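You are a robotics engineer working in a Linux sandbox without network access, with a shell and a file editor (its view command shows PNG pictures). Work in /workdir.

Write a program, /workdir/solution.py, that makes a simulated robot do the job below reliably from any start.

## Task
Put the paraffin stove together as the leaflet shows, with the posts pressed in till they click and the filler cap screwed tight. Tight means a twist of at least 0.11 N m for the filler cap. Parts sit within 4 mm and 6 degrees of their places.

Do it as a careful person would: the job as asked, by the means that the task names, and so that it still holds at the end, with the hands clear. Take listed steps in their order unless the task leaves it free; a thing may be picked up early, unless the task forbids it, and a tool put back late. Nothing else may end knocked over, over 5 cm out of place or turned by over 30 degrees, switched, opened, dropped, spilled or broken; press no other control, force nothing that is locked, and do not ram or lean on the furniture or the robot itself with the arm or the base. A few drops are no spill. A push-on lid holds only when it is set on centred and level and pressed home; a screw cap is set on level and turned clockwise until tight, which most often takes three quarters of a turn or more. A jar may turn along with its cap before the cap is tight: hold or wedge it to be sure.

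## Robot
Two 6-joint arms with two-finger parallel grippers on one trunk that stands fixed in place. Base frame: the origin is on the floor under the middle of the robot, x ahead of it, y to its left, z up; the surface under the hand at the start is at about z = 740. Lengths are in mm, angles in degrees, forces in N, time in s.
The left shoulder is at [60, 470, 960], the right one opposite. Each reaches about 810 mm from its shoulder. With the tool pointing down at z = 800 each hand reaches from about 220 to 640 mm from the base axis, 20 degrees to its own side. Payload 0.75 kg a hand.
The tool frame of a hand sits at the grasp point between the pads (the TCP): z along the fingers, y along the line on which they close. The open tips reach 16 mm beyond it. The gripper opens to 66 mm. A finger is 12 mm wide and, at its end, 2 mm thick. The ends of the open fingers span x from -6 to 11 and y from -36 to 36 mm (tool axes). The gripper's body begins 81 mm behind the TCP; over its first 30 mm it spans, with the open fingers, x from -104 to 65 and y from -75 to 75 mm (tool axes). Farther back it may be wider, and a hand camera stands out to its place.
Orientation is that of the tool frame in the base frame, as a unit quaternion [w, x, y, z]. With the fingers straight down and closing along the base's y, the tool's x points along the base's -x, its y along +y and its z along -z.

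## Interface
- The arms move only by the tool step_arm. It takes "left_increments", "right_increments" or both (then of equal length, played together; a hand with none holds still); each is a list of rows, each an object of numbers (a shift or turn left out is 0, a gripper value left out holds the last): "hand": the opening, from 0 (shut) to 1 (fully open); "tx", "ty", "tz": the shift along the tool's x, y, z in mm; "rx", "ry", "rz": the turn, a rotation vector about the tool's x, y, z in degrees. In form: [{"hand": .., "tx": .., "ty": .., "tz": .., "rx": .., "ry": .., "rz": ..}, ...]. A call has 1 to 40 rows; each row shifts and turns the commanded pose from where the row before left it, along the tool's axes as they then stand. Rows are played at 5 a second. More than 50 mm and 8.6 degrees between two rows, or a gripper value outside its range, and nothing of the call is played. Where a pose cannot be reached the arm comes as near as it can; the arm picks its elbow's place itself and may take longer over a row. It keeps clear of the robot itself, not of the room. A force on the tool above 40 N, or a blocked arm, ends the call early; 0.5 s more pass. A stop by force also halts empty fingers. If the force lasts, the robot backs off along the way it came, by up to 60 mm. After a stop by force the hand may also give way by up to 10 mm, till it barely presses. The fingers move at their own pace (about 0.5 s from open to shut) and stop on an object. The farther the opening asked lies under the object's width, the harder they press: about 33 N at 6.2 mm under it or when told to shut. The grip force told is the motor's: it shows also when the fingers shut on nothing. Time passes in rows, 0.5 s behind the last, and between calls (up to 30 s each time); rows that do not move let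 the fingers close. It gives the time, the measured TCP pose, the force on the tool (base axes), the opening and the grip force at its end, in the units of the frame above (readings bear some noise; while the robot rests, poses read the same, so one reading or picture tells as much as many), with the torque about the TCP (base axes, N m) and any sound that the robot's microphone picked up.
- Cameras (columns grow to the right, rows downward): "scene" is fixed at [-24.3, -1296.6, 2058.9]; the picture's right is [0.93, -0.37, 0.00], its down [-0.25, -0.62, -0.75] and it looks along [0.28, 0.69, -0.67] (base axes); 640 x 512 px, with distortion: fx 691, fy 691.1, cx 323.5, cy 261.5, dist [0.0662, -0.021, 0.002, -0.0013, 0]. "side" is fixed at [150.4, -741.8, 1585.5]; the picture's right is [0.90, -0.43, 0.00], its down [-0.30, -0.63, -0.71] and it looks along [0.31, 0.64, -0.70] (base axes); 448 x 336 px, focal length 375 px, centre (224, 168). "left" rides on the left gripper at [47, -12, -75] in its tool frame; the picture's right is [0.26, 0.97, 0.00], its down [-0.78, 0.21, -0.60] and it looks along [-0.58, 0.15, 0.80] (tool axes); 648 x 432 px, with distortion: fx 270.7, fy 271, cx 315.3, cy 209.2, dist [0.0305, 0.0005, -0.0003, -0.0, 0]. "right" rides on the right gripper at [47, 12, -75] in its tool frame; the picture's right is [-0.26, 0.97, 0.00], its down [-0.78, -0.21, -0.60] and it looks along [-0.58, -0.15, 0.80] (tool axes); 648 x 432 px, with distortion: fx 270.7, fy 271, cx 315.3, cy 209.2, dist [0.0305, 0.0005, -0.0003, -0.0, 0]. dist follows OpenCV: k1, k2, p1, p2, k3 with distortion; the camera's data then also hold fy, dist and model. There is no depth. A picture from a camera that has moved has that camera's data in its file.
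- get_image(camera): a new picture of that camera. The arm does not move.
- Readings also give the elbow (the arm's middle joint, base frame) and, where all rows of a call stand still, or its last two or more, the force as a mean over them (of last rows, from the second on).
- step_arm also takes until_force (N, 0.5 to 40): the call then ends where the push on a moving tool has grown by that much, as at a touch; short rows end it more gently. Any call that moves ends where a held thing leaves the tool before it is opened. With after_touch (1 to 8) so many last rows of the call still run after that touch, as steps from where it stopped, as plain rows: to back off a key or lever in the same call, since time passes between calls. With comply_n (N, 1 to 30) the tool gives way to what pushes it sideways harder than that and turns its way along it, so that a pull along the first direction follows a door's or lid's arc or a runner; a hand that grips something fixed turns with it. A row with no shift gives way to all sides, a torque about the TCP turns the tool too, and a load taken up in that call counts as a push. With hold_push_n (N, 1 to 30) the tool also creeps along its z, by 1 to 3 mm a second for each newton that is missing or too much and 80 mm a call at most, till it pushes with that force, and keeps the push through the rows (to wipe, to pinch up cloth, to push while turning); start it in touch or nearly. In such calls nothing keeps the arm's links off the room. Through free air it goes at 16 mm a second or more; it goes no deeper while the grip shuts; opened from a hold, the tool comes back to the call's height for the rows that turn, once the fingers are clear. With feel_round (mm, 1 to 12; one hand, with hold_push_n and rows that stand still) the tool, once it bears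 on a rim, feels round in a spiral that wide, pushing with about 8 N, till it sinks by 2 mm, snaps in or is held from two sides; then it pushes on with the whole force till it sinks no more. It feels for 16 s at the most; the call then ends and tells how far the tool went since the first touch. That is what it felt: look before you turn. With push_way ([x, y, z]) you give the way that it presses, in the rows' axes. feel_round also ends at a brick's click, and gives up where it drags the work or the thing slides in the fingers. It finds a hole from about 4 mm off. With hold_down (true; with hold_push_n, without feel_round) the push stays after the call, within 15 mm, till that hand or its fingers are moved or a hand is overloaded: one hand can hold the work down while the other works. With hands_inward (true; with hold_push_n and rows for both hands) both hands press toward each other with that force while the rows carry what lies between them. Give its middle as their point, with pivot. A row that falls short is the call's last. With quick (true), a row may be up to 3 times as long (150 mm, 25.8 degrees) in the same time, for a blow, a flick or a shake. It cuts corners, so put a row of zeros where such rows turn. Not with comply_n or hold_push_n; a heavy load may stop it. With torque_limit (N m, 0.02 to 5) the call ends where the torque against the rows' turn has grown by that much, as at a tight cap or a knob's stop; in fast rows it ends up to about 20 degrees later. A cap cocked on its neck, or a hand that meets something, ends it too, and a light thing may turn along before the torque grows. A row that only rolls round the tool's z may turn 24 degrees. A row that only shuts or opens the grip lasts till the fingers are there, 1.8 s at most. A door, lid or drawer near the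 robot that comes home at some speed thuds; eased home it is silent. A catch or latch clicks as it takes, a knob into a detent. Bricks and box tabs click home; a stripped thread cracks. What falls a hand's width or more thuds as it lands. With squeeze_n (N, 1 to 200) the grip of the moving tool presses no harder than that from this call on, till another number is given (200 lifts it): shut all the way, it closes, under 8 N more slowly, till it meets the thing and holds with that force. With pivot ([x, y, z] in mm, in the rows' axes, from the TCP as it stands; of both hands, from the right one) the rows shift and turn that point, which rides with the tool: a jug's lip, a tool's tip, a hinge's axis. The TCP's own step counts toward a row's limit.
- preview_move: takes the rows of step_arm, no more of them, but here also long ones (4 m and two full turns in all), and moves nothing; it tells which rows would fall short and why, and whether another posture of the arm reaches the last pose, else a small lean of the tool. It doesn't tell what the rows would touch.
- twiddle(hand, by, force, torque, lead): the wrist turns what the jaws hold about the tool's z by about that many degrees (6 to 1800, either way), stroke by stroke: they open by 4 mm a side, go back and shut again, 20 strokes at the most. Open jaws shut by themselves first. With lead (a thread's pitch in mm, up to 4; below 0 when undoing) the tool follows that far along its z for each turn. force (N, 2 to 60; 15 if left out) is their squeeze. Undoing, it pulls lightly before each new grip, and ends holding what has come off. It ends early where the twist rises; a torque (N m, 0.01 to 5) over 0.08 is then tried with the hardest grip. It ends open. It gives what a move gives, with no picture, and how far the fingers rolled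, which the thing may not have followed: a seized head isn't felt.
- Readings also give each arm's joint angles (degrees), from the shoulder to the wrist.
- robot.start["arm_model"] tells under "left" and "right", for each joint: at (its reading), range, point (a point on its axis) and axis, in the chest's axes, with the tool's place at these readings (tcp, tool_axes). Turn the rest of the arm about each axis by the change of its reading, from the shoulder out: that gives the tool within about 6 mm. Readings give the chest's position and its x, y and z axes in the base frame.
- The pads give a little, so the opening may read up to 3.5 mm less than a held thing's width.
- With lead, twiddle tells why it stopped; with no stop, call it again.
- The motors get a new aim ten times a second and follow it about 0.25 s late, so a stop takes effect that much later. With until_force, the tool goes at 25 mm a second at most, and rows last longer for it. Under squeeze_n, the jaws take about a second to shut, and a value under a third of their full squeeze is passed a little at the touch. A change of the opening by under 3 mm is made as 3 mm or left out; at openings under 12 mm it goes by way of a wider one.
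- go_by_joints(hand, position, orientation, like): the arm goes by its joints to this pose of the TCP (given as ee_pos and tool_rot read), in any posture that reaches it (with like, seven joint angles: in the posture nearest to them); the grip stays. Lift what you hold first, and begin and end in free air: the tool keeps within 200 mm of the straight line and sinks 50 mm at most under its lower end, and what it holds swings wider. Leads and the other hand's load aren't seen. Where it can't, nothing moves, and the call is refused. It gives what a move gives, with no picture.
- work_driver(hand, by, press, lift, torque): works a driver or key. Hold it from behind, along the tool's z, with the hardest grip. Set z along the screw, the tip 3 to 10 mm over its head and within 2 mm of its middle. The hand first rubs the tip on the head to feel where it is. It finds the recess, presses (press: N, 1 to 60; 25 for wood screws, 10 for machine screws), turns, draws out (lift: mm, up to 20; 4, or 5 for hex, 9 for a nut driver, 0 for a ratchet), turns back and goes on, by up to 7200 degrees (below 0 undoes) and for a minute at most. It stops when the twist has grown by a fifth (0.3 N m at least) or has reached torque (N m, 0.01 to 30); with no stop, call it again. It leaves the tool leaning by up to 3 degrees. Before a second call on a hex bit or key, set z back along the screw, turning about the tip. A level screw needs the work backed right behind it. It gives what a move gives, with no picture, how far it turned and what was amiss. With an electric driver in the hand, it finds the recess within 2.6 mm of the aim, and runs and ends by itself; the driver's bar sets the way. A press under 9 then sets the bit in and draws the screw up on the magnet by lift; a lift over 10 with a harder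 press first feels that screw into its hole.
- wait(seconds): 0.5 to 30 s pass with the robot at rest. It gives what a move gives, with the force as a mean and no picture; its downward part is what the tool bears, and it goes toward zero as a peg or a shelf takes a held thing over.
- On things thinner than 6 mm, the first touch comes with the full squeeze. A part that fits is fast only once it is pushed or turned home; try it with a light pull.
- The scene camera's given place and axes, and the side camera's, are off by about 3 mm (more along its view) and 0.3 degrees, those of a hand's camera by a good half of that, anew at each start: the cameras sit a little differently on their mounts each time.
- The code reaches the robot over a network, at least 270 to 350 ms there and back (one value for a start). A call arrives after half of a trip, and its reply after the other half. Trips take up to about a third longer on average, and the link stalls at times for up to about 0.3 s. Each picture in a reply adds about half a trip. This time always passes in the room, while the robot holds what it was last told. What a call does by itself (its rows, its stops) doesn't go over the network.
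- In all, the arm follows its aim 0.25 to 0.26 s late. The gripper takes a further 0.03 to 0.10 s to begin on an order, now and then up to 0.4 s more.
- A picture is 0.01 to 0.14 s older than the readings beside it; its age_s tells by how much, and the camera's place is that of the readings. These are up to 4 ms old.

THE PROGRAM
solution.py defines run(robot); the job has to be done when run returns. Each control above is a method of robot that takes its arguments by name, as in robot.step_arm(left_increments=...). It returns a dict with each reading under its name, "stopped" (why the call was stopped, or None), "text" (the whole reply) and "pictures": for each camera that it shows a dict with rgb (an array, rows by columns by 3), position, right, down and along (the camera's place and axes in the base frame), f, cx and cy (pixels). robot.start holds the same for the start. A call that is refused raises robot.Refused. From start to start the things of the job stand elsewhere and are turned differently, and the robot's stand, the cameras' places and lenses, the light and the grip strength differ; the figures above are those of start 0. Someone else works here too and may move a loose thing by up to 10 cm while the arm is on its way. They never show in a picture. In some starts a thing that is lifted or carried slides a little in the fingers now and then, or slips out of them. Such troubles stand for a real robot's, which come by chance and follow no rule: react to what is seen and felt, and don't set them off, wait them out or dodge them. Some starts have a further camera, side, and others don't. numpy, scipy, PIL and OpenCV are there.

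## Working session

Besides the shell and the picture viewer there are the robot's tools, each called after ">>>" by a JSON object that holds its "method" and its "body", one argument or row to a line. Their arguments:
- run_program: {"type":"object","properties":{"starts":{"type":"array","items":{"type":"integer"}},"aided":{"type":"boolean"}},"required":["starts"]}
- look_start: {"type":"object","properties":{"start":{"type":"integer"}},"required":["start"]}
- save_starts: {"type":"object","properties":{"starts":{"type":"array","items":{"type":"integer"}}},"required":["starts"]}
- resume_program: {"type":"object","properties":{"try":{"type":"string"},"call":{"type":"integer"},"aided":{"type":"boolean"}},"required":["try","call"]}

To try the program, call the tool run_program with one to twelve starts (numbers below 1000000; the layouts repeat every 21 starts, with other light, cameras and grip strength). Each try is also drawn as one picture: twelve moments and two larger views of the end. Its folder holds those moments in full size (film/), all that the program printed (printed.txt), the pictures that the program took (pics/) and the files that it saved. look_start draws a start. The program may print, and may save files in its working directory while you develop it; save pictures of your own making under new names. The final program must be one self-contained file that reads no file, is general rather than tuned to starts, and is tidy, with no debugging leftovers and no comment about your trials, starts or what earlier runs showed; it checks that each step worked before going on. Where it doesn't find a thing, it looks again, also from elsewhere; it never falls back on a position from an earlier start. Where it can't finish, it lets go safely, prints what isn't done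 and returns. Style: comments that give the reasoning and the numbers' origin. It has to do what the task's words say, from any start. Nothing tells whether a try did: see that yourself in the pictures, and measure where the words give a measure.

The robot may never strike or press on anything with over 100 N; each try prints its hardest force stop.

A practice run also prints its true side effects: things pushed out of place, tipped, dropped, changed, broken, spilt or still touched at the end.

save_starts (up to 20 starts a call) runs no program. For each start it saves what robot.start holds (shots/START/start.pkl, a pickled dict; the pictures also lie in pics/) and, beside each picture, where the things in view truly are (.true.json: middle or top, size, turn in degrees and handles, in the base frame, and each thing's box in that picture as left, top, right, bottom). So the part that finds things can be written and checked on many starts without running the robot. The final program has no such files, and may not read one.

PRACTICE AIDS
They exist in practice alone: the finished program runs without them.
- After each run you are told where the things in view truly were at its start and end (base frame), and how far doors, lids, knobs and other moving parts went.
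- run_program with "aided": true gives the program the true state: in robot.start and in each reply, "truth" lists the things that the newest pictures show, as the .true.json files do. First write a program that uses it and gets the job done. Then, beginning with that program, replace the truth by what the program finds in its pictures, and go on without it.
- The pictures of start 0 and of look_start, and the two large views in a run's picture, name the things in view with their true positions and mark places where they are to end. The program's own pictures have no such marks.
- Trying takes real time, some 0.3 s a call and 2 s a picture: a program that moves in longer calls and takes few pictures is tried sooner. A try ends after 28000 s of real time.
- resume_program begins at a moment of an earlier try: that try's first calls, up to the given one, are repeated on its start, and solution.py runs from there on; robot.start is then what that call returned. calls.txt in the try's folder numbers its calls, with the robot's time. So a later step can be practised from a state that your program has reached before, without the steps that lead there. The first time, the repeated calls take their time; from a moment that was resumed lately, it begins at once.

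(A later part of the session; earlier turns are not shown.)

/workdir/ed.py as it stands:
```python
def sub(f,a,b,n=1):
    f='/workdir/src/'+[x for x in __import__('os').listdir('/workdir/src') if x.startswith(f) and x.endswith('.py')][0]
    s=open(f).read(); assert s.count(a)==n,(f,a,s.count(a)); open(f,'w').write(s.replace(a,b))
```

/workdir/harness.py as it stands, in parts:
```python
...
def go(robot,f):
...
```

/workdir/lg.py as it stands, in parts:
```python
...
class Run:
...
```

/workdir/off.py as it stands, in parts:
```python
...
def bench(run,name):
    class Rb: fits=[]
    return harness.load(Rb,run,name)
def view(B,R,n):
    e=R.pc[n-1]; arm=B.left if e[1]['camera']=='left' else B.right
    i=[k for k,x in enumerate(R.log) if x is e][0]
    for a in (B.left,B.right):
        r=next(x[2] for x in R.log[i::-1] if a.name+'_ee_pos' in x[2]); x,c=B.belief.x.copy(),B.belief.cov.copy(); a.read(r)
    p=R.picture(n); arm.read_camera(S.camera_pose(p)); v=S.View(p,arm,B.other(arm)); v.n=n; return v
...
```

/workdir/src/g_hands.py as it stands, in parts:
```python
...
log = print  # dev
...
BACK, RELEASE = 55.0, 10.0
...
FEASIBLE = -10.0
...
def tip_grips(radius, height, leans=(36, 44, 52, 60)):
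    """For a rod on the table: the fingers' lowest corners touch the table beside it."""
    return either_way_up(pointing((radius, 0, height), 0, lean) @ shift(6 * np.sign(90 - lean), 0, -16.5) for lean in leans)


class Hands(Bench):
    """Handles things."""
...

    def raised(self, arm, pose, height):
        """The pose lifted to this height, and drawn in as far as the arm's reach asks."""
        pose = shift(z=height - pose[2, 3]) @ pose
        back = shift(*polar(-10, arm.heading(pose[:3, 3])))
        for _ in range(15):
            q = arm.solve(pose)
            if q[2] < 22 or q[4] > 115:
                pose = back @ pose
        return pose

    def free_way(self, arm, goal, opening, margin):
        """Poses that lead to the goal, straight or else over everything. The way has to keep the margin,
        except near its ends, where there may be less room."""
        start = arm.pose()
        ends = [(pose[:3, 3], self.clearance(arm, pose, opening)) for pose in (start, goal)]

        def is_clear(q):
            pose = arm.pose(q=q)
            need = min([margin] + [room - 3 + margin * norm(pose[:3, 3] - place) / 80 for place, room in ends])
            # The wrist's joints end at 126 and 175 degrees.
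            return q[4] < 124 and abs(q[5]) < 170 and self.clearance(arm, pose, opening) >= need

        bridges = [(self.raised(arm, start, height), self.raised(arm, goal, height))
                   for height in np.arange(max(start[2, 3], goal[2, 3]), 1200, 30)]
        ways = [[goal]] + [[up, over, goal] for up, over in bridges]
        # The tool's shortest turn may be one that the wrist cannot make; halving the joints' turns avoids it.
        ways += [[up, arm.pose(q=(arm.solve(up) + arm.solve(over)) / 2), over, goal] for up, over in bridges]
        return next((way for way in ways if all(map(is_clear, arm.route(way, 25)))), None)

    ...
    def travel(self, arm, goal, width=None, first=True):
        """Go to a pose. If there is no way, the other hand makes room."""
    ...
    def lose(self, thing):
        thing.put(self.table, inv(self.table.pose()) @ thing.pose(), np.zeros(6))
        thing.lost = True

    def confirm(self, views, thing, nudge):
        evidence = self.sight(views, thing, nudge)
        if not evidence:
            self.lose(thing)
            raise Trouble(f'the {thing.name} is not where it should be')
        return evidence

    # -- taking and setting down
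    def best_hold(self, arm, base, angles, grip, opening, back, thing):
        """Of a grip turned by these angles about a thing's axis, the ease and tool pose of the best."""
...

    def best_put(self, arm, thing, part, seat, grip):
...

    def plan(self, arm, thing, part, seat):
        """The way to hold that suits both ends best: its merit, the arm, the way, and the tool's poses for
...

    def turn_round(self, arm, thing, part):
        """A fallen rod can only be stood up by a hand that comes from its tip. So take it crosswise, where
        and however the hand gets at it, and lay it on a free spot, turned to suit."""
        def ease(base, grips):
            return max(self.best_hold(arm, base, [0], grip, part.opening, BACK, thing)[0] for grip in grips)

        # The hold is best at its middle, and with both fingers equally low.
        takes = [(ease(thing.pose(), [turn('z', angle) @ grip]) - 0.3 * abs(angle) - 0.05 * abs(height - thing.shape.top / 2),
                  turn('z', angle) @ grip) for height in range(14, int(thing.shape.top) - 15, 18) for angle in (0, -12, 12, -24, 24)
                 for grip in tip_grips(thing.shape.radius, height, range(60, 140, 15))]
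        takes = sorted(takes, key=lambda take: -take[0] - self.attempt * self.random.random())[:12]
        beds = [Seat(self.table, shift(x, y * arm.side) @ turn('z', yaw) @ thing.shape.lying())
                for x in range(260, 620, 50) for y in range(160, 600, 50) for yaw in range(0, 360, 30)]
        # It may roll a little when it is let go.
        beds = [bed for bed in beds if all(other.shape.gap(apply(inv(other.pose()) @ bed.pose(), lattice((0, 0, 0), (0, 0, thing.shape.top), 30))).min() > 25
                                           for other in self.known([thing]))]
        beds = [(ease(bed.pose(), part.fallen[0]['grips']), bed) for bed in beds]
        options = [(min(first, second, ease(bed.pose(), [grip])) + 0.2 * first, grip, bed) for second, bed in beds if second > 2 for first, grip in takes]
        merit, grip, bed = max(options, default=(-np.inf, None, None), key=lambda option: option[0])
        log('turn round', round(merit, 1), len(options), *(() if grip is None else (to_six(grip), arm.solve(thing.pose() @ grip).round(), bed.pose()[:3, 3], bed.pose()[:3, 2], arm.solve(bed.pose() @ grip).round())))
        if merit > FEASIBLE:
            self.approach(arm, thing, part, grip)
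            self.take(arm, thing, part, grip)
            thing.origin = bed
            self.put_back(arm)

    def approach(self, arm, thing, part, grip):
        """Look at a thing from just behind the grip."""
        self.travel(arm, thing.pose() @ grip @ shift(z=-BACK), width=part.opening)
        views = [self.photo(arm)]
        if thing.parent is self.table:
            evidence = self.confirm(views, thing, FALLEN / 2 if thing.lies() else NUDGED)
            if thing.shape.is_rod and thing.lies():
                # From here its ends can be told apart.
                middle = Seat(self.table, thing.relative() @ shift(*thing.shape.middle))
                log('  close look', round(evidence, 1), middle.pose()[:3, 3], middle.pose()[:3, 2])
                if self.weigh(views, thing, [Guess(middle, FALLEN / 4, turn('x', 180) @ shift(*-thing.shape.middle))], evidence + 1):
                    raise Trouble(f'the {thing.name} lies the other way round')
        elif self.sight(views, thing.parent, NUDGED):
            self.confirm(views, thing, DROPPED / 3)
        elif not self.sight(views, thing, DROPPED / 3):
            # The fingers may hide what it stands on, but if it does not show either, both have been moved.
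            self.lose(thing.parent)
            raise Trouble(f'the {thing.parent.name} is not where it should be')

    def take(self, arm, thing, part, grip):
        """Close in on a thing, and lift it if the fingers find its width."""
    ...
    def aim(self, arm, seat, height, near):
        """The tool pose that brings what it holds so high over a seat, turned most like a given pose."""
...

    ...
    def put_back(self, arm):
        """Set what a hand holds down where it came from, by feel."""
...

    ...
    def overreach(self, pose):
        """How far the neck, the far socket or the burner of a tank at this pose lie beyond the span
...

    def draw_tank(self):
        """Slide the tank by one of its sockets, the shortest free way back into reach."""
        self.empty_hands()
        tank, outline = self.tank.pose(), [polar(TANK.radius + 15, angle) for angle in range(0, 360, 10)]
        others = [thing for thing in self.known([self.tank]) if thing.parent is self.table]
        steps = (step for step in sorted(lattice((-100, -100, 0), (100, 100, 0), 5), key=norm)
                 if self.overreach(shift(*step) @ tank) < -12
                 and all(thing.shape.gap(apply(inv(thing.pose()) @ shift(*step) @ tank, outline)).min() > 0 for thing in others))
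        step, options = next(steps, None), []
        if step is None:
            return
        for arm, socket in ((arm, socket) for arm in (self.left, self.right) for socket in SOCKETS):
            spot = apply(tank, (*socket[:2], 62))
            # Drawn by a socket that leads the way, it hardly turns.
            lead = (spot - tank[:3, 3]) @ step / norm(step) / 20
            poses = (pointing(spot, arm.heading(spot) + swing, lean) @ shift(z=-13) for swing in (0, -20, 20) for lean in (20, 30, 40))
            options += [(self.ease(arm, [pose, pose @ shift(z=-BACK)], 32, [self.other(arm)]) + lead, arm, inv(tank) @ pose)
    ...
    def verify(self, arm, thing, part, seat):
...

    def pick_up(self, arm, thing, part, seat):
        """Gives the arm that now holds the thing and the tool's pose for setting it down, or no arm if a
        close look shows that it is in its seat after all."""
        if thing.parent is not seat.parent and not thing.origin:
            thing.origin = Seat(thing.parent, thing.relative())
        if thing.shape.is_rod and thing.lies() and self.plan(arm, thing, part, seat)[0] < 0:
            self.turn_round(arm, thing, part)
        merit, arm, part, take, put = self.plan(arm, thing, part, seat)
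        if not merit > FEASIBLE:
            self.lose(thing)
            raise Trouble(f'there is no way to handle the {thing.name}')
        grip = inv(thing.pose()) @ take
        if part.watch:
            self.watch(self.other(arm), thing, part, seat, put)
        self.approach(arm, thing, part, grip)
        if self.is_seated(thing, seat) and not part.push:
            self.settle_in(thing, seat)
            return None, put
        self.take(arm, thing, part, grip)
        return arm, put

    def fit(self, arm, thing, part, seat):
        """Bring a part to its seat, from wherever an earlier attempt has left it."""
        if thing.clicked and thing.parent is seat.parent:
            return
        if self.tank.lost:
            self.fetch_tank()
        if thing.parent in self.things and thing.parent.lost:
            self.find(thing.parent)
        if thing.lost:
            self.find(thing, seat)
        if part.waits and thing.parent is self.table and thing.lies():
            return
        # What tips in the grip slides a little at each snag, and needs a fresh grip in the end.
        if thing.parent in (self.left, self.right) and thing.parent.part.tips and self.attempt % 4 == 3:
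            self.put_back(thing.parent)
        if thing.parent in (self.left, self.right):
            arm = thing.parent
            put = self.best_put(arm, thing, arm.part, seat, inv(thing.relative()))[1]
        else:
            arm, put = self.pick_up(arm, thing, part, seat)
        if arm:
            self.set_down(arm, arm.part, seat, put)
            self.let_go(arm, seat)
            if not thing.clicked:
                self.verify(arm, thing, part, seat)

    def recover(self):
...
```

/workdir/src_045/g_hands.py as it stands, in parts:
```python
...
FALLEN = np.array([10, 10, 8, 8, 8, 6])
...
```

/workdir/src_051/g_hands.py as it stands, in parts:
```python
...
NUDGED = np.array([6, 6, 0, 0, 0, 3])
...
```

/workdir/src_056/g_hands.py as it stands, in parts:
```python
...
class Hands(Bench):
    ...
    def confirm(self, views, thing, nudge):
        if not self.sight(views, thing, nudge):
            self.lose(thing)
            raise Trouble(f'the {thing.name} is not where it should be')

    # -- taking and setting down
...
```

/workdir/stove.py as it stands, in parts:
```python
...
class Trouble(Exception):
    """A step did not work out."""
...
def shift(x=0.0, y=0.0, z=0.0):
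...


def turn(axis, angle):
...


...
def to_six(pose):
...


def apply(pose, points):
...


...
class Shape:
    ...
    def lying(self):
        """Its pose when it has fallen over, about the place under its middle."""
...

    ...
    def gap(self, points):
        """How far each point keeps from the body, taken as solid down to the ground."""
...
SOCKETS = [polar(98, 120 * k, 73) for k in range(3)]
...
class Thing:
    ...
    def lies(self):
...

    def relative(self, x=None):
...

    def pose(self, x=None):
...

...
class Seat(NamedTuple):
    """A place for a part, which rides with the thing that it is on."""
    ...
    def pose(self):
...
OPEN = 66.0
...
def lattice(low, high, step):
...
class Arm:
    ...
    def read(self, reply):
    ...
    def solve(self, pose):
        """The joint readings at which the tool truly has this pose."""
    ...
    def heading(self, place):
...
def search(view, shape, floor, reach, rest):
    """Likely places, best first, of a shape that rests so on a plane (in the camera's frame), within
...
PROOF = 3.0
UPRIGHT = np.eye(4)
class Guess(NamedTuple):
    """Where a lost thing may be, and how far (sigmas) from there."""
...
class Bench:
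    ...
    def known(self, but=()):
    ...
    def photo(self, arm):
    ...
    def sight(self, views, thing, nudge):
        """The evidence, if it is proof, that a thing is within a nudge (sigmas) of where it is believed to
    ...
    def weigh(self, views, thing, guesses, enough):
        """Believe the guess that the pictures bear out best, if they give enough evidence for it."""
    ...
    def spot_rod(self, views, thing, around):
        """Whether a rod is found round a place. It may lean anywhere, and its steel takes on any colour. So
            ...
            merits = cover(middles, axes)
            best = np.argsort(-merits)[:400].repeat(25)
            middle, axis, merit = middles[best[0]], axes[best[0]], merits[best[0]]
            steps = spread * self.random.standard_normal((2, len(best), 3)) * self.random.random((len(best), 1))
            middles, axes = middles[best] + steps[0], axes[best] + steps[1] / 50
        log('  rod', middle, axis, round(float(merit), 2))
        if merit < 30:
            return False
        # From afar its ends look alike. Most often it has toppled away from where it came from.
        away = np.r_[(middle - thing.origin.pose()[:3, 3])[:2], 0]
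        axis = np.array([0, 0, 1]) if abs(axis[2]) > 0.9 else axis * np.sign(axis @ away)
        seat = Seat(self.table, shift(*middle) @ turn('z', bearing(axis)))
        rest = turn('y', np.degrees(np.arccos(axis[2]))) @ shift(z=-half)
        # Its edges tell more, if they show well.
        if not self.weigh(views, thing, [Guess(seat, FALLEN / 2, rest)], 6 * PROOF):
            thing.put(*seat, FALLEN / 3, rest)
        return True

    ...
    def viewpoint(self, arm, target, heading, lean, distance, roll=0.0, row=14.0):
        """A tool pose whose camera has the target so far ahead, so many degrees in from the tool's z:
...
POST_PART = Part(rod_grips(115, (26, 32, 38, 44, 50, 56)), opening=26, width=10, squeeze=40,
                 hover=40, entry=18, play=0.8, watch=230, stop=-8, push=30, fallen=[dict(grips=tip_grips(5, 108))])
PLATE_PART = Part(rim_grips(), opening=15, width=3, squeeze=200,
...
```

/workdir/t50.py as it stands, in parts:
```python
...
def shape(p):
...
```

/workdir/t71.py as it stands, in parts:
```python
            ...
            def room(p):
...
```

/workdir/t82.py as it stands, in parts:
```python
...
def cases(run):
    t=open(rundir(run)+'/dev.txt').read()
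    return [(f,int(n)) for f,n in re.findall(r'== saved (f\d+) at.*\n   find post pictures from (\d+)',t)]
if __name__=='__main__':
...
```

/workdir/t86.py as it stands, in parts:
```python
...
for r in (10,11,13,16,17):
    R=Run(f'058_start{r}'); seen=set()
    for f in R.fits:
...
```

```bash
cd /workdir && cat > /tmp/e.py <<'EOF'
from ed import sub
import re
sub('g', """        # The tool's shortest turn may be one that the wrist cannot make; halving the joints' turns avoids it.
""", """        # A hand that leans inward cannot rise far before it turns.
        ways += [[shift(z=90) @ start, over, goal] for _, over in bridges]
        # The tool's shortest turn may be one that the wrist cannot make; halving the joints' turns avoids it.
""")
s=open('src/g_hands.py').read()
a=s.index("    def turn_round("); b=s.index("    def approach(")
s=s[:a]+'''    def lay_out(self, arm, thing, part):
        """A fallen rod can only be stood up by a hand that comes from its tip. So take it crosswise, wherever
        the hand gets at it, lay it where both ends can be come at, and look from above which is which."""
        def ease(base, grips):
            return max(self.best_hold(arm, base, [0], grip, part.opening, BACK, thing)[0] for grip in grips)

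        length, flip = thing.shape.top, shift(z=thing.shape.top) @ turn('x', 180)
        # The hold is best at its middle, and with both fingers equally low.
        takes = [(ease(thing.pose(), [turn('z', angle) @ grip]) - 0.3 * abs(angle) - 0.08 * abs(height - length / 2), turn('z', angle) @ grip)
                 for height in range(14, int(length) - 15, 18) for angle in (0, -12, 12, -24, 24)
                 for grip in tip_grips(thing.shape.radius, height, range(60, 140, 15))]
        takes = sorted(takes, key=lambda take: -take[0] - self.attempt * self.random.random())[:12]
        places = [(x, y * arm.side) for x in range(300, 620, 50) for y in range(160, 600, 50)]
        beds = [shift(*place) @ turn('z', arm.heading(place) + yaw) @ thing.shape.lying() for place in places for yaw in (-105, -75, 75, 105)]
        # It may roll a little when it is let go.
        beds = [Seat(self.table, bed) for bed in beds
                if self.room(thing, apply(self.table.pose() @ bed, lattice((0, 0, 0), (0, 0, length), 30))) > 25]
        beds = [(min(ease(bed.pose() @ end, part.fallen[0]['grips']) for end in (UPRIGHT, flip)), bed) for bed in beds]
        options = [(min(first, second, ease(bed.pose(), [grip])) + 0.2 * first, grip, bed)
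                   for second, bed in sorted(beds, key=lambda bed: -bed[0])[:40] for first, grip in takes]
        merit, grip, bed = max(options, default=(-np.inf, None, None), key=lambda option: option[0])
        log('lay out', round(merit, 1), len(options), *(() if grip is None else (to_six(grip), arm.solve(thing.pose() @ grip).round(), bed.pose()[:3, 3], bed.pose()[:3, 2], arm.solve(bed.pose() @ grip).round())))
        if merit < FEASIBLE:
            self.lose(thing)
            raise Trouble(f'the fingers cannot get at the {thing.name}')
        self.approach(arm, thing, part, grip)
        self.take(arm, thing, part, grip)
        thing.origin = bed
        self.put_back(arm)
        middle, views = apply(bed.pose(), thing.shape.middle), []
        for swing in (-20, 0, 20):
            self.travel(arm, self.viewpoint(arm, middle, arm.heading(middle) + swing, 10, 190), width=OPEN)
            views.append(self.photo(arm))
        if not self.weigh(views, thing, [Guess(bed, FALLEN, end) for end in (UPRIGHT, flip)], 4 * PROOF):
            self.lose(thing)
            raise Trouble(f'the {thing.name} has rolled away')
        log('  laid', apply(thing.pose(), thing.shape.middle), thing.pose()[:3, 2])

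'''+s[b:]
open('src/g_hands.py','w').write(s)
sub('g', """            evidence = self.confirm(views, thing, FALLEN / 2 if thing.lies() else NUDGED)
            if thing.shape.is_rod and thing.lies():
                # From here its ends can be told apart.
                middle = Seat(self.table, thing.relative() @ shift(*thing.shape.middle))
                log('  close look', round(evidence, 1), middle.pose()[:3, 3], middle.pose()[:3, 2])
                if self.weigh(views, thing, [Guess(middle, FALLEN / 4, turn('x', 180) @ shift(*-thing.shape.middle))], evidence + 1):
                    raise Trouble(f'the {thing.name} lies the other way round')
""", """            self.confirm(views, thing, FALLEN / 2 if thing.lies() else NUDGED)
""")
sub('g', """        evidence = self.sight(views, thing, nudge)
        if not evidence:
            self.lose(thing)
            raise Trouble(f'the {thing.name} is not where it should be')
        return evidence
""", """        if not self.sight(views, thing, nudge):
            self.lose(thing)
            raise Trouble(f'the {thing.name} is not where it should be')
""")
sub('g', """        if thing.shape.is_rod and thing.lies() and self.plan(arm, thing, part, seat)[0] < 0:
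            self.turn_round(arm, thing, part)
""", """        if thing.shape.is_rod and thing.lies():
            self.lay_out(arm, thing, part)
""")
sub('g', """            if not thing.clicked:
                self.verify(arm, thing, part, seat)
""", """            if not part.push:
                self.verify(arm, thing, part, seat)
            elif not thing.clicked:
                raise Trouble(f'the {thing.name} needs a better hold to be pressed home')
""")
sub('g', """        others = [thing for thing in self.known([self.tank]) if thing.parent is self.table]
        steps = (step for step in sorted(lattice((-100, -100, 0), (100, 100, 0), 5), key=norm)
                 if self.overreach(shift(*step) @ tank) < -12
                 and all(thing.shape.gap(apply(inv(thing.pose()) @ shift(*step) @ tank, outline)).min() > 0 for thing in others))
""", """        steps = (step for step in sorted(lattice((-100, -100, 0), (100, 100, 0), 5), key=norm)
                 if self.overreach(shift(*step) @ tank) < -12 and self.room(self.tank, apply(shift(*step) @ tank, outline)) > 0)
""")
sub('g', """    def raised(self, arm, pose, height):""", """    def room(self, thing, points):
        \"\"\"How far these points keep from all other things on the table.\"\"\"
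        return min((other.shape.gap(apply(inv(other.pose()), points)).min()
                    for other in self.known([thing]) if other.parent is self.table), default=np.inf)

    def raised(self, arm, pose, height):""")
sub('f', """        # From afar its ends look alike. Most often it has toppled away from where it came from.
        away = np.r_[(middle - thing.origin.pose()[:3, 3])[:2], 0]
        axis = np.array([0, 0, 1]) if abs(axis[2]) > 0.9 else axis * np.sign(axis @ away)
""", """        # From afar its ends look alike. Most often it has toppled away from where it came from.
        away = np.r_[(middle - thing.origin.pose()[:3, 3])[:2], 0]
        axis = np.array([0, 0, 1]) if abs(axis[2]) > 0.95 else axis * np.sign(axis @ away)
""")
sub('h', "fallen=[dict(grips=tip_grips(5, 108))])", "fallen=[dict(grips=tip_grips(5, 108), stop=4, push=0)])")
EOF
python3 /tmp/e.py && python3 build.py && cat > t87.py <<'EOF'
from off import *
import time
B=bench('058_start11','end'); a=B.left; th=a.held
seat=S.Seat(B.tank,S.shift(*S.SOCKETS[2][:2],S.POST_FOOT))
e,put=B.best_put(a,th,a.part,seat,S.inv(th.relative())); goal=B.aim(a,seat,40,put); print(B.free_way(a,goal,a.opening,20) is not None)
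class Stop(Exception): pass
def stop(*a): raise Stop
S.Hands.approach=stop
for r in (10,12,13,16,17):
    B=bench(f'058_start{r}','f2' if r==10 else 'f1'); R=Run(f'058_start{r}')
    import re
    n=int(re.search(r'find post pictures from (\d+)',open(R.d+'/dev.txt').read()).group(1))
    th=B.sought; V=[view(B,R,k) for k in (n,n+1,n+2)]; B.spot_rod(V,th,th.pose()[:2,3]); t=time.time()
    try: B.lay_out(B.left,th,S.POST_PART)
    except (Stop,S.Trouble) as e: print(r,repr(e),time.time()-t)
EOF
python3 t87.py | grep -v 'evidence\|guess'
```

```text
True
  rod [553.86 337.41   5.52] [-1.    0.06  0.04] 42.26
lay out 3.8 480 [-12.49   0.   102.47 142.8    0.   109.58] [-16.  47.  89.   5.  30. -14.] [306.45 576.18 746.25] [-0.1 -1.  -0. ] [ -11.   26.  134.   36.   24. -127.]
10 Stop() 6.13249945640564
  rod [634.58 185.87   9.29] [0.13 0.99 0.07] 118.02
lay out -12.5 480 [ -12.02   -2.56   64.95  -84.69   -8.9  -146.69] [-18.  75.  34. -30.  56. -89.] [293.57 626.18 744.8 ] [ 0.1 -1.  -0. ] [ 46.  35. 127. -50.  40.  -7.]
12 Trouble('the fingers cannot get at the post') 4.675856113433838
  rod [706.99 412.53  27.84] [-0.87 -0.36  0.34] 69.2
lay out 2.4 480 [-12.02   2.56  46.95   6.28  59.77 -10.88] [ -3.  74.  29.  -6.  63. -27.] [293.58 626.19 743.4 ] [ 0.1 -1.  -0. ] [ 39.  41. 111. -24.  57. 140.]
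13 Stop() 4.4748804569244385
  rod [631.92 436.85  30.3 ] [-0.95  0.24  0.22] 93.98
lay out 9.2 384 [-12.49   0.    69.53   0.    75.     0.  ] [-2. 68. 39. -2. 71. 11.] [344.01 124.14 742.86] [ 0.84  0.54 -0.  ] [-48.  49.  85.  19.  46. -96.]
16 Stop() 3.925140142440796
  rod [702.68 393.56  43.77] [ 0.87  0.21 -0.44] 66.22
lay out -3.2 480 [-10.67   2.27   6.58   4.71  44.83 -11.38] [ -7.  56.  58.  -1.  45. -29.] [293.53 626.18 745.68] [ 0.1 -1.  -0. ] [ 50.  51.  99. -25.  74. 145.]
17 Stop() 4.015117406845093
```

>>> {"method": "run_program", "body": {
  "starts": [10,13,16,17,18,19],
  "aided": true
}}

```text
start 10: the program ran to its end; ended at 740 s after 331 calls; force stops 0; side effects: wick leg2 is still touched; picture: runs/059_start10/film.png
truly, at the start (base frame, mm): stove tank middle [501.0, 43.0, 790.0], turned -91.0 degrees; wick middle [561.0, 317.0, 803.0], turned -95.0 degrees; wick middle [558.0, 283.0, 803.0], turned -95.0 degrees; wick middle [555.0, 249.0, 803.0], turned -95.0 degrees; wick middle [552.0, 216.0, 803.0], turned -95.0 degrees; wick middle [597.0, 314.0, 803.0], turned -95.0 degrees; wick middle [594.0, 280.0, 803.0], turned -95.0 degrees; wick middle [591.0, 246.0, 803.0], turned -95.0 degrees; wick middle [588.0, 212.0, 803.0], turned -95.0 degrees; narrow sleeve middle [442.0, -159.0, 780.0], turned -95.0 degrees; wide sleeve middle [560.0, -389.0, 780.0], turned -103.0 degrees; heat jacket middle [610.0, -203.0, 780.0], turned -103.0 degrees; flame spreader middle [292.0, -146.0, 752.0], turned -96.0 degrees; drip plate middle [370.0, 307.0, 748.0], turned -91.0 degrees; pot support middle [354.0, -324.0, 756.0], turned -88.0 degrees; post middle [687.0, 441.0, 814.0], turned -102.0 degrees
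truly, at the end (base frame, mm): stove tank middle [501.0, 43.0, 790.0], turned -91.0 degrees; wick middle [561.0, 317.0, 803.0], turned -95.0 degrees; wick middle [558.0, 283.0, 803.0], turned -95.0 degrees; wick middle [555.0, 249.0, 803.0], turned -95.0 degrees; wick middle [552.0, 216.0, 803.0], turned -95.0 degrees; wick middle [597.0, 314.0, 803.0], turned -95.0 degrees; wick middle [594.0, 280.0, 803.0], turned -95.0 degrees; wick middle [591.0, 246.0, 803.0], turned -95.0 degrees; wick middle [588.0, 212.0, 803.0], turned -95.0 degrees; narrow sleeve middle [442.0, -159.0, 780.0], turned -95.0 degrees; wide sleeve middle [560.0, -389.0, 780.0], turned -103.0 degrees; heat jacket middle [610.0, -203.0, 780.0], turned -103.0 degrees; flame spreader middle [292.0, -146.0, 752.0], turned -96.0 degrees; drip plate middle [370.0, 307.0, 748.0], turned -91.0 degrees; pot support middle [354.0, -324.0, 756.0], turned -88.0 degrees; post middle [450.0, -41.0, 864.0], turned -156.0 degrees
TROUBLE the post did not go in

start 13: the program ran to its end; ended at 363 s after 151 calls; force stops 0; side effects: none; picture: runs/059_start13/film.png
truly, at the start (base frame, mm): stove tank middle [510.0, 33.0, 790.0], turned -84.0 degrees; wick middle [557.0, 306.0, 803.0], turned -90.0 degrees; wick middle [557.0, 272.0, 803.0], turned -90.0 degrees; wick middle [557.0, 238.0, 803.0], turned -90.0 degrees; wick middle [557.0, 204.0, 803.0], turned -90.0 degrees; wick middle [593.0, 306.0, 803.0], turned -90.0 degrees; wick middle [593.0, 272.0, 803.0], turned -90.0 degrees; wick middle [593.0, 238.0, 803.0], turned -90.0 degrees; wick middle [593.0, 204.0, 803.0], turned -90.0 degrees; narrow sleeve middle [404.0, -154.0, 780.0], turned -100.0 degrees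; wide sleeve middle [563.0, -387.0, 780.0], turned -124.0 degrees; heat jacket middle [563.0, -206.0, 780.0], turned -98.0 degrees; flame spreader middle [318.0, -101.0, 752.0], turned -102.0 degrees; drip plate middle [371.0, 362.0, 748.0], turned -88.0 degrees; pot support middle [367.0, -311.0, 756.0], turned -88.0 degrees; post middle [615.0, 462.0, 814.0], turned -74.0 degrees
truly, at the end (base frame, mm): stove tank middle [511.0, 33.0, 790.0], turned -84.0 degrees; wick middle [557.0, 306.0, 803.0], turned -90.0 degrees; wick middle [557.0, 272.0, 803.0], turned -90.0 degrees; wick middle [557.0, 238.0, 803.0], turned -90.0 degrees; wick middle [557.0, 204.0, 803.0], turned -90.0 degrees; wick middle [593.0, 306.0, 803.0], turned -90.0 degrees; wick middle [593.0, 272.0, 803.0], turned -90.0 degrees; wick middle [593.0, 238.0, 803.0], turned -90.0 degrees; wick middle [593.0, 204.0, 803.0], turned -90.0 degrees; narrow sleeve middle [404.0, -154.0, 780.0], turned -100.0 degrees; wide sleeve middle [563.0, -387.0, 780.0], turned -124.0 degrees; heat jacket middle [563.0, -206.0, 780.0], turned -98.0 degrees; flame spreader middle [318.0, -101.0, 752.0], turned -102.0 degrees; drip plate middle [371.0, 362.0, 748.0], turned -88.0 degrees; pot support middle [367.0, -311.0, 756.0], turned -88.0 degrees; post middle [609.0, 43.0, 864.0], turned -47.0 degrees

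start 16: the program ran to its end; ended at 672 s after 285 calls; force stops 0; side effects: none; picture: runs/059_start16/film.png
truly, at the start (base frame, mm): stove tank middle [523.0, 34.0, 790.0], turned -86.0 degrees; wick middle [598.0, 308.0, 803.0], turned -77.0 degrees; wick middle [605.0, 275.0, 803.0], turned -77.0 degrees; wick middle [613.0, 241.0, 803.0], turned -77.0 degrees; wick middle [620.0, 208.0, 803.0], turned -77.0 degrees; wick middle [633.0, 316.0, 803.0], turned -77.0 degrees; wick middle [640.0, 283.0, 803.0], turned -77.0 degrees; wick middle [648.0, 249.0, 803.0], turned -77.0 degrees; wick middle [655.0, 216.0, 803.0], turned -77.0 degrees; narrow sleeve middle [416.0, -162.0, 780.0], turned -97.0 degrees; wide sleeve middle [574.0, -360.0, 780.0], turned -79.0 degrees; heat jacket middle [568.0, -194.0, 780.0], turned -98.0 degrees; flame spreader middle [303.0, -158.0, 752.0], turned -79.0 degrees; drip plate middle [393.0, 351.0, 748.0], turned -89.0 degrees; pot support middle [348.0, -309.0, 756.0], turned -87.0 degrees; post middle [580.0, 486.0, 814.0], turned -102.0 degrees
truly, at the end (base frame, mm): stove tank middle [524.0, 32.0, 790.0], turned -86.0 degrees; wick middle [598.0, 308.0, 803.0], turned -77.0 degrees; wick middle [605.0, 275.0, 803.0], turned -77.0 degrees; wick middle [613.0, 241.0, 803.0], turned -77.0 degrees; wick middle [620.0, 208.0, 803.0], turned -77.0 degrees; wick middle [633.0, 316.0, 803.0], turned -77.0 degrees; wick middle [640.0, 283.0, 803.0], turned -77.0 degrees; wick middle [648.0, 249.0, 803.0], turned -77.0 degrees; wick middle [655.0, 216.0, 803.0], turned -77.0 degrees; narrow sleeve middle [416.0, -162.0, 780.0], turned -97.0 degrees; wide sleeve middle [574.0, -360.0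, 780.0], turned -79.0 degrees; heat jacket middle [568.0, -194.0, 780.0], turned -98.0 degrees; flame spreader middle [303.0, -158.0, 752.0], turned -79.0 degrees; drip plate middle [393.0, 351.0, 748.0], turned -89.0 degrees; pot support middle [348.0, -309.0, 756.0], turned -87.0 degrees; post middle [481.0, -55.0, 864.0], turned -179.0 degrees

start 17: the program ran to its end; ended at 726 s after 285 calls; force stops 0; side effects: none; picture: runs/059_start17/film.png
truly, at the start (base frame, mm): stove tank middle [458.0, 45.0, 790.0], turned -90.0 degrees; wick middle [576.0, 305.0, 803.0], turned -87.0 degrees; wick middle [578.0, 271.0, 803.0], turned -87.0 degrees; wick middle [579.0, 237.0, 803.0], turned -87.0 degrees; wick middle [581.0, 203.0, 803.0], turned -87.0 degrees; wick middle [612.0, 306.0, 803.0], turned -87.0 degrees; wick middle [614.0, 272.0, 803.0], turned -87.0 degrees; wick middle [615.0, 239.0, 803.0], turned -87.0 degrees; wick middle [617.0, 205.0, 803.0], turned -87.0 degrees; narrow sleeve middle [397.0, -179.0, 780.0], turned -116.0 degrees; wide sleeve middle [642.0, -336.0, 780.0], turned -85.0 degrees; heat jacket middle [548.0, -177.0, 780.0], turned -82.0 degrees; flame spreader middle [304.0, -167.0, 752.0], turned -78.0 degrees; drip plate middle [407.0, 360.0, 748.0], turned -86.0 degrees; pot support middle [364.0, -375.0, 756.0], turned -88.0 degrees; post middle [657.0, 429.0, 814.0], turned -72.0 degrees
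truly, at the end (base frame, mm): stove tank middle [459.0, 44.0, 790.0], turned -90.0 degrees; wick middle [576.0, 305.0, 803.0], turned -87.0 degrees; wick middle [578.0, 271.0, 803.0], turned -87.0 degrees; wick middle [579.0, 237.0, 803.0], turned -87.0 degrees; wick middle [581.0, 203.0, 803.0], turned -87.0 degrees; wick middle [612.0, 306.0, 803.0], turned -87.0 degrees; wick middle [614.0, 272.0, 803.0], turned -87.0 degrees; wick middle [615.0, 239.0, 803.0], turned -87.0 degrees; wick middle [617.0, 205.0, 803.0], turned -87.0 degrees; narrow sleeve middle [397.0, -179.0, 780.0], turned -116.0 degrees; wide sleeve middle [642.0, -336.0, 780.0], turned -85.0 degrees; heat jacket middle [548.0, -177.0, 780.0], turned -82.0 degrees; flame spreader middle [304.0, -167.0, 752.0], turned -78.0 degrees; drip plate middle [407.0, 360.0, 748.0], turned -86.0 degrees; pot support middle [364.0, -375.0, 756.0], turned -88.0 degrees; post middle [557.0, 45.0, 864.0], turned -72.0 degrees
TROUBLE the post is not where it should be

start 18: the program ran to its end; ended at 805 s after 360 calls; force stops 5, the hardest at 51 N; side effects: wick leg2 is still touched; picture: runs/059_start18/film.png
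truly, at the start (base frame, mm): stove tank middle [489.0, 24.0, 790.0], turned -84.0 degrees; wick middle [580.0, 312.0, 803.0], turned -99.0 degrees; wick middle [575.0, 278.0, 803.0], turned -99.0 degrees; wick middle [569.0, 244.0, 803.0], turned -99.0 degrees; wick middle [564.0, 211.0, 803.0], turned -99.0 degrees; wick middle [616.0, 306.0, 803.0], turned -99.0 degrees; wick middle [610.0, 272.0, 803.0], turned -99.0 degrees; wick middle [605.0, 239.0, 803.0], turned -99.0 degrees; wick middle [599.0, 205.0, 803.0], turned -99.0 degrees; narrow sleeve middle [394.0, -158.0, 780.0], turned -88.0 degrees; wide sleeve middle [582.0, -367.0, 780.0], turned -110.0 degrees; heat jacket middle [566.0, -213.0, 780.0], turned -83.0 degrees; flame spreader middle [297.0, -142.0, 752.0], turned -84.0 degrees; drip plate middle [378.0, 307.0, 748.0], turned -92.0 degrees; pot support middle [361.0, -312.0, 756.0], turned -87.0 degrees; post middle [562.0, 452.0, 814.0], turned -90.0 degrees
truly, at the end (base frame, mm): stove tank middle [490.0, 24.0, 790.0], turned -84.0 degrees; wick middle [580.0, 312.0, 803.0], turned -99.0 degrees; wick middle [575.0, 278.0, 803.0], turned -99.0 degrees; wick middle [569.0, 244.0, 803.0], turned -99.0 degrees; wick middle [564.0, 211.0, 803.0], turned -99.0 degrees; wick middle [616.0, 306.0, 803.0], turned -99.0 degrees; wick middle [610.0, 272.0, 803.0], turned -99.0 degrees; wick middle [605.0, 239.0, 803.0], turned -99.0 degrees; wick middle [599.0, 205.0, 803.0], turned -99.0 degrees; narrow sleeve middle [394.0, -158.0, 780.0], turned -88.0 degrees; wide sleeve middle [582.0, -367.0, 780.0], turned -110.0 degrees; heat jacket middle [566.0, -213.0, 780.0], turned -83.0 degrees; flame spreader middle [297.0, -142.0, 752.0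], turned -84.0 degrees; drip plate middle [378.0, 306.0, 748.0], turned -92.0 degrees; pot support middle [361.0, -312.0, 756.0], turned -87.0 degrees; post middle [587.0, 35.0, 864.0], turned -57.0 degrees
TROUBLE stopped in row 3 (left hand): the force on the tool passed its limit at 51 N (the

start 19: the program ran to its end; ended at 634 s after 248 calls; force stops 0; side effects: none; picture: runs/059_start19/film.png
truly, at the start (base frame, mm): stove tank middle [491.0, 40.0, 790.0], turned -93.0 degrees; wick middle [582.0, 318.0, 803.0], turned -90.0 degrees; wick middle [582.0, 284.0, 803.0], turned -90.0 degrees; wick middle [582.0, 250.0, 803.0], turned -90.0 degrees; wick middle [582.0, 216.0, 803.0], turned -90.0 degrees; wick middle [618.0, 318.0, 803.0], turned -90.0 degrees; wick middle [618.0, 284.0, 803.0], turned -90.0 degrees; wick middle [618.0, 250.0, 803.0], turned -90.0 degrees; wick middle [618.0, 216.0, 803.0], turned -90.0 degrees; narrow sleeve middle [421.0, -172.0, 780.0], turned -91.0 degrees; wide sleeve middle [560.0, -390.0, 780.0], turned -75.0 degrees; heat jacket middle [549.0, -212.0, 780.0], turned -87.0 degrees; flame spreader middle [337.0, -156.0, 752.0], turned -109.0 degrees; drip plate middle [381.0, 347.0, 748.0], turned -83.0 degrees; pot support middle [362.0, -318.0, 756.0], turned -85.0 degrees; post middle [716.0, 429.0, 814.0], turned -106.0 degrees
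truly, at the end (base frame, mm): stove tank middle [491.0, 39.0, 790.0], turned -93.0 degrees; wick middle [582.0, 318.0, 803.0], turned -90.0 degrees; wick middle [582.0, 284.0, 803.0], turned -90.0 degrees; wick middle [582.0, 250.0, 803.0], turned -90.0 degrees; wick middle [582.0, 216.0, 803.0], turned -90.0 degrees; wick middle [618.0, 318.0, 803.0], turned -90.0 degrees; wick middle [618.0, 284.0, 803.0], turned -90.0 degrees; wick middle [618.0, 250.0, 803.0], turned -90.0 degrees; wick middle [618.0, 216.0, 803.0], turned -90.0 degrees; narrow sleeve middle [421.0, -172.0, 780.0], turned -91.0 degrees; wide sleeve middle [560.0, -390.0, 780.0], turned -75.0 degrees; heat jacket middle [549.0, -212.0, 780.0], turned -87.0 degrees; flame spreader middle [337.0, -156.0, 752.0], turned -109.0 degrees; drip plate middle [381.0, 347.0, 748.0], turned -83.0 degrees; pot support middle [362.0, -318.0, 756.0], turned -85.0 degrees; post middle [753.0, 418.0, 830.0], turned -106.0 degrees
TROUBLE the fingers missed the post
```

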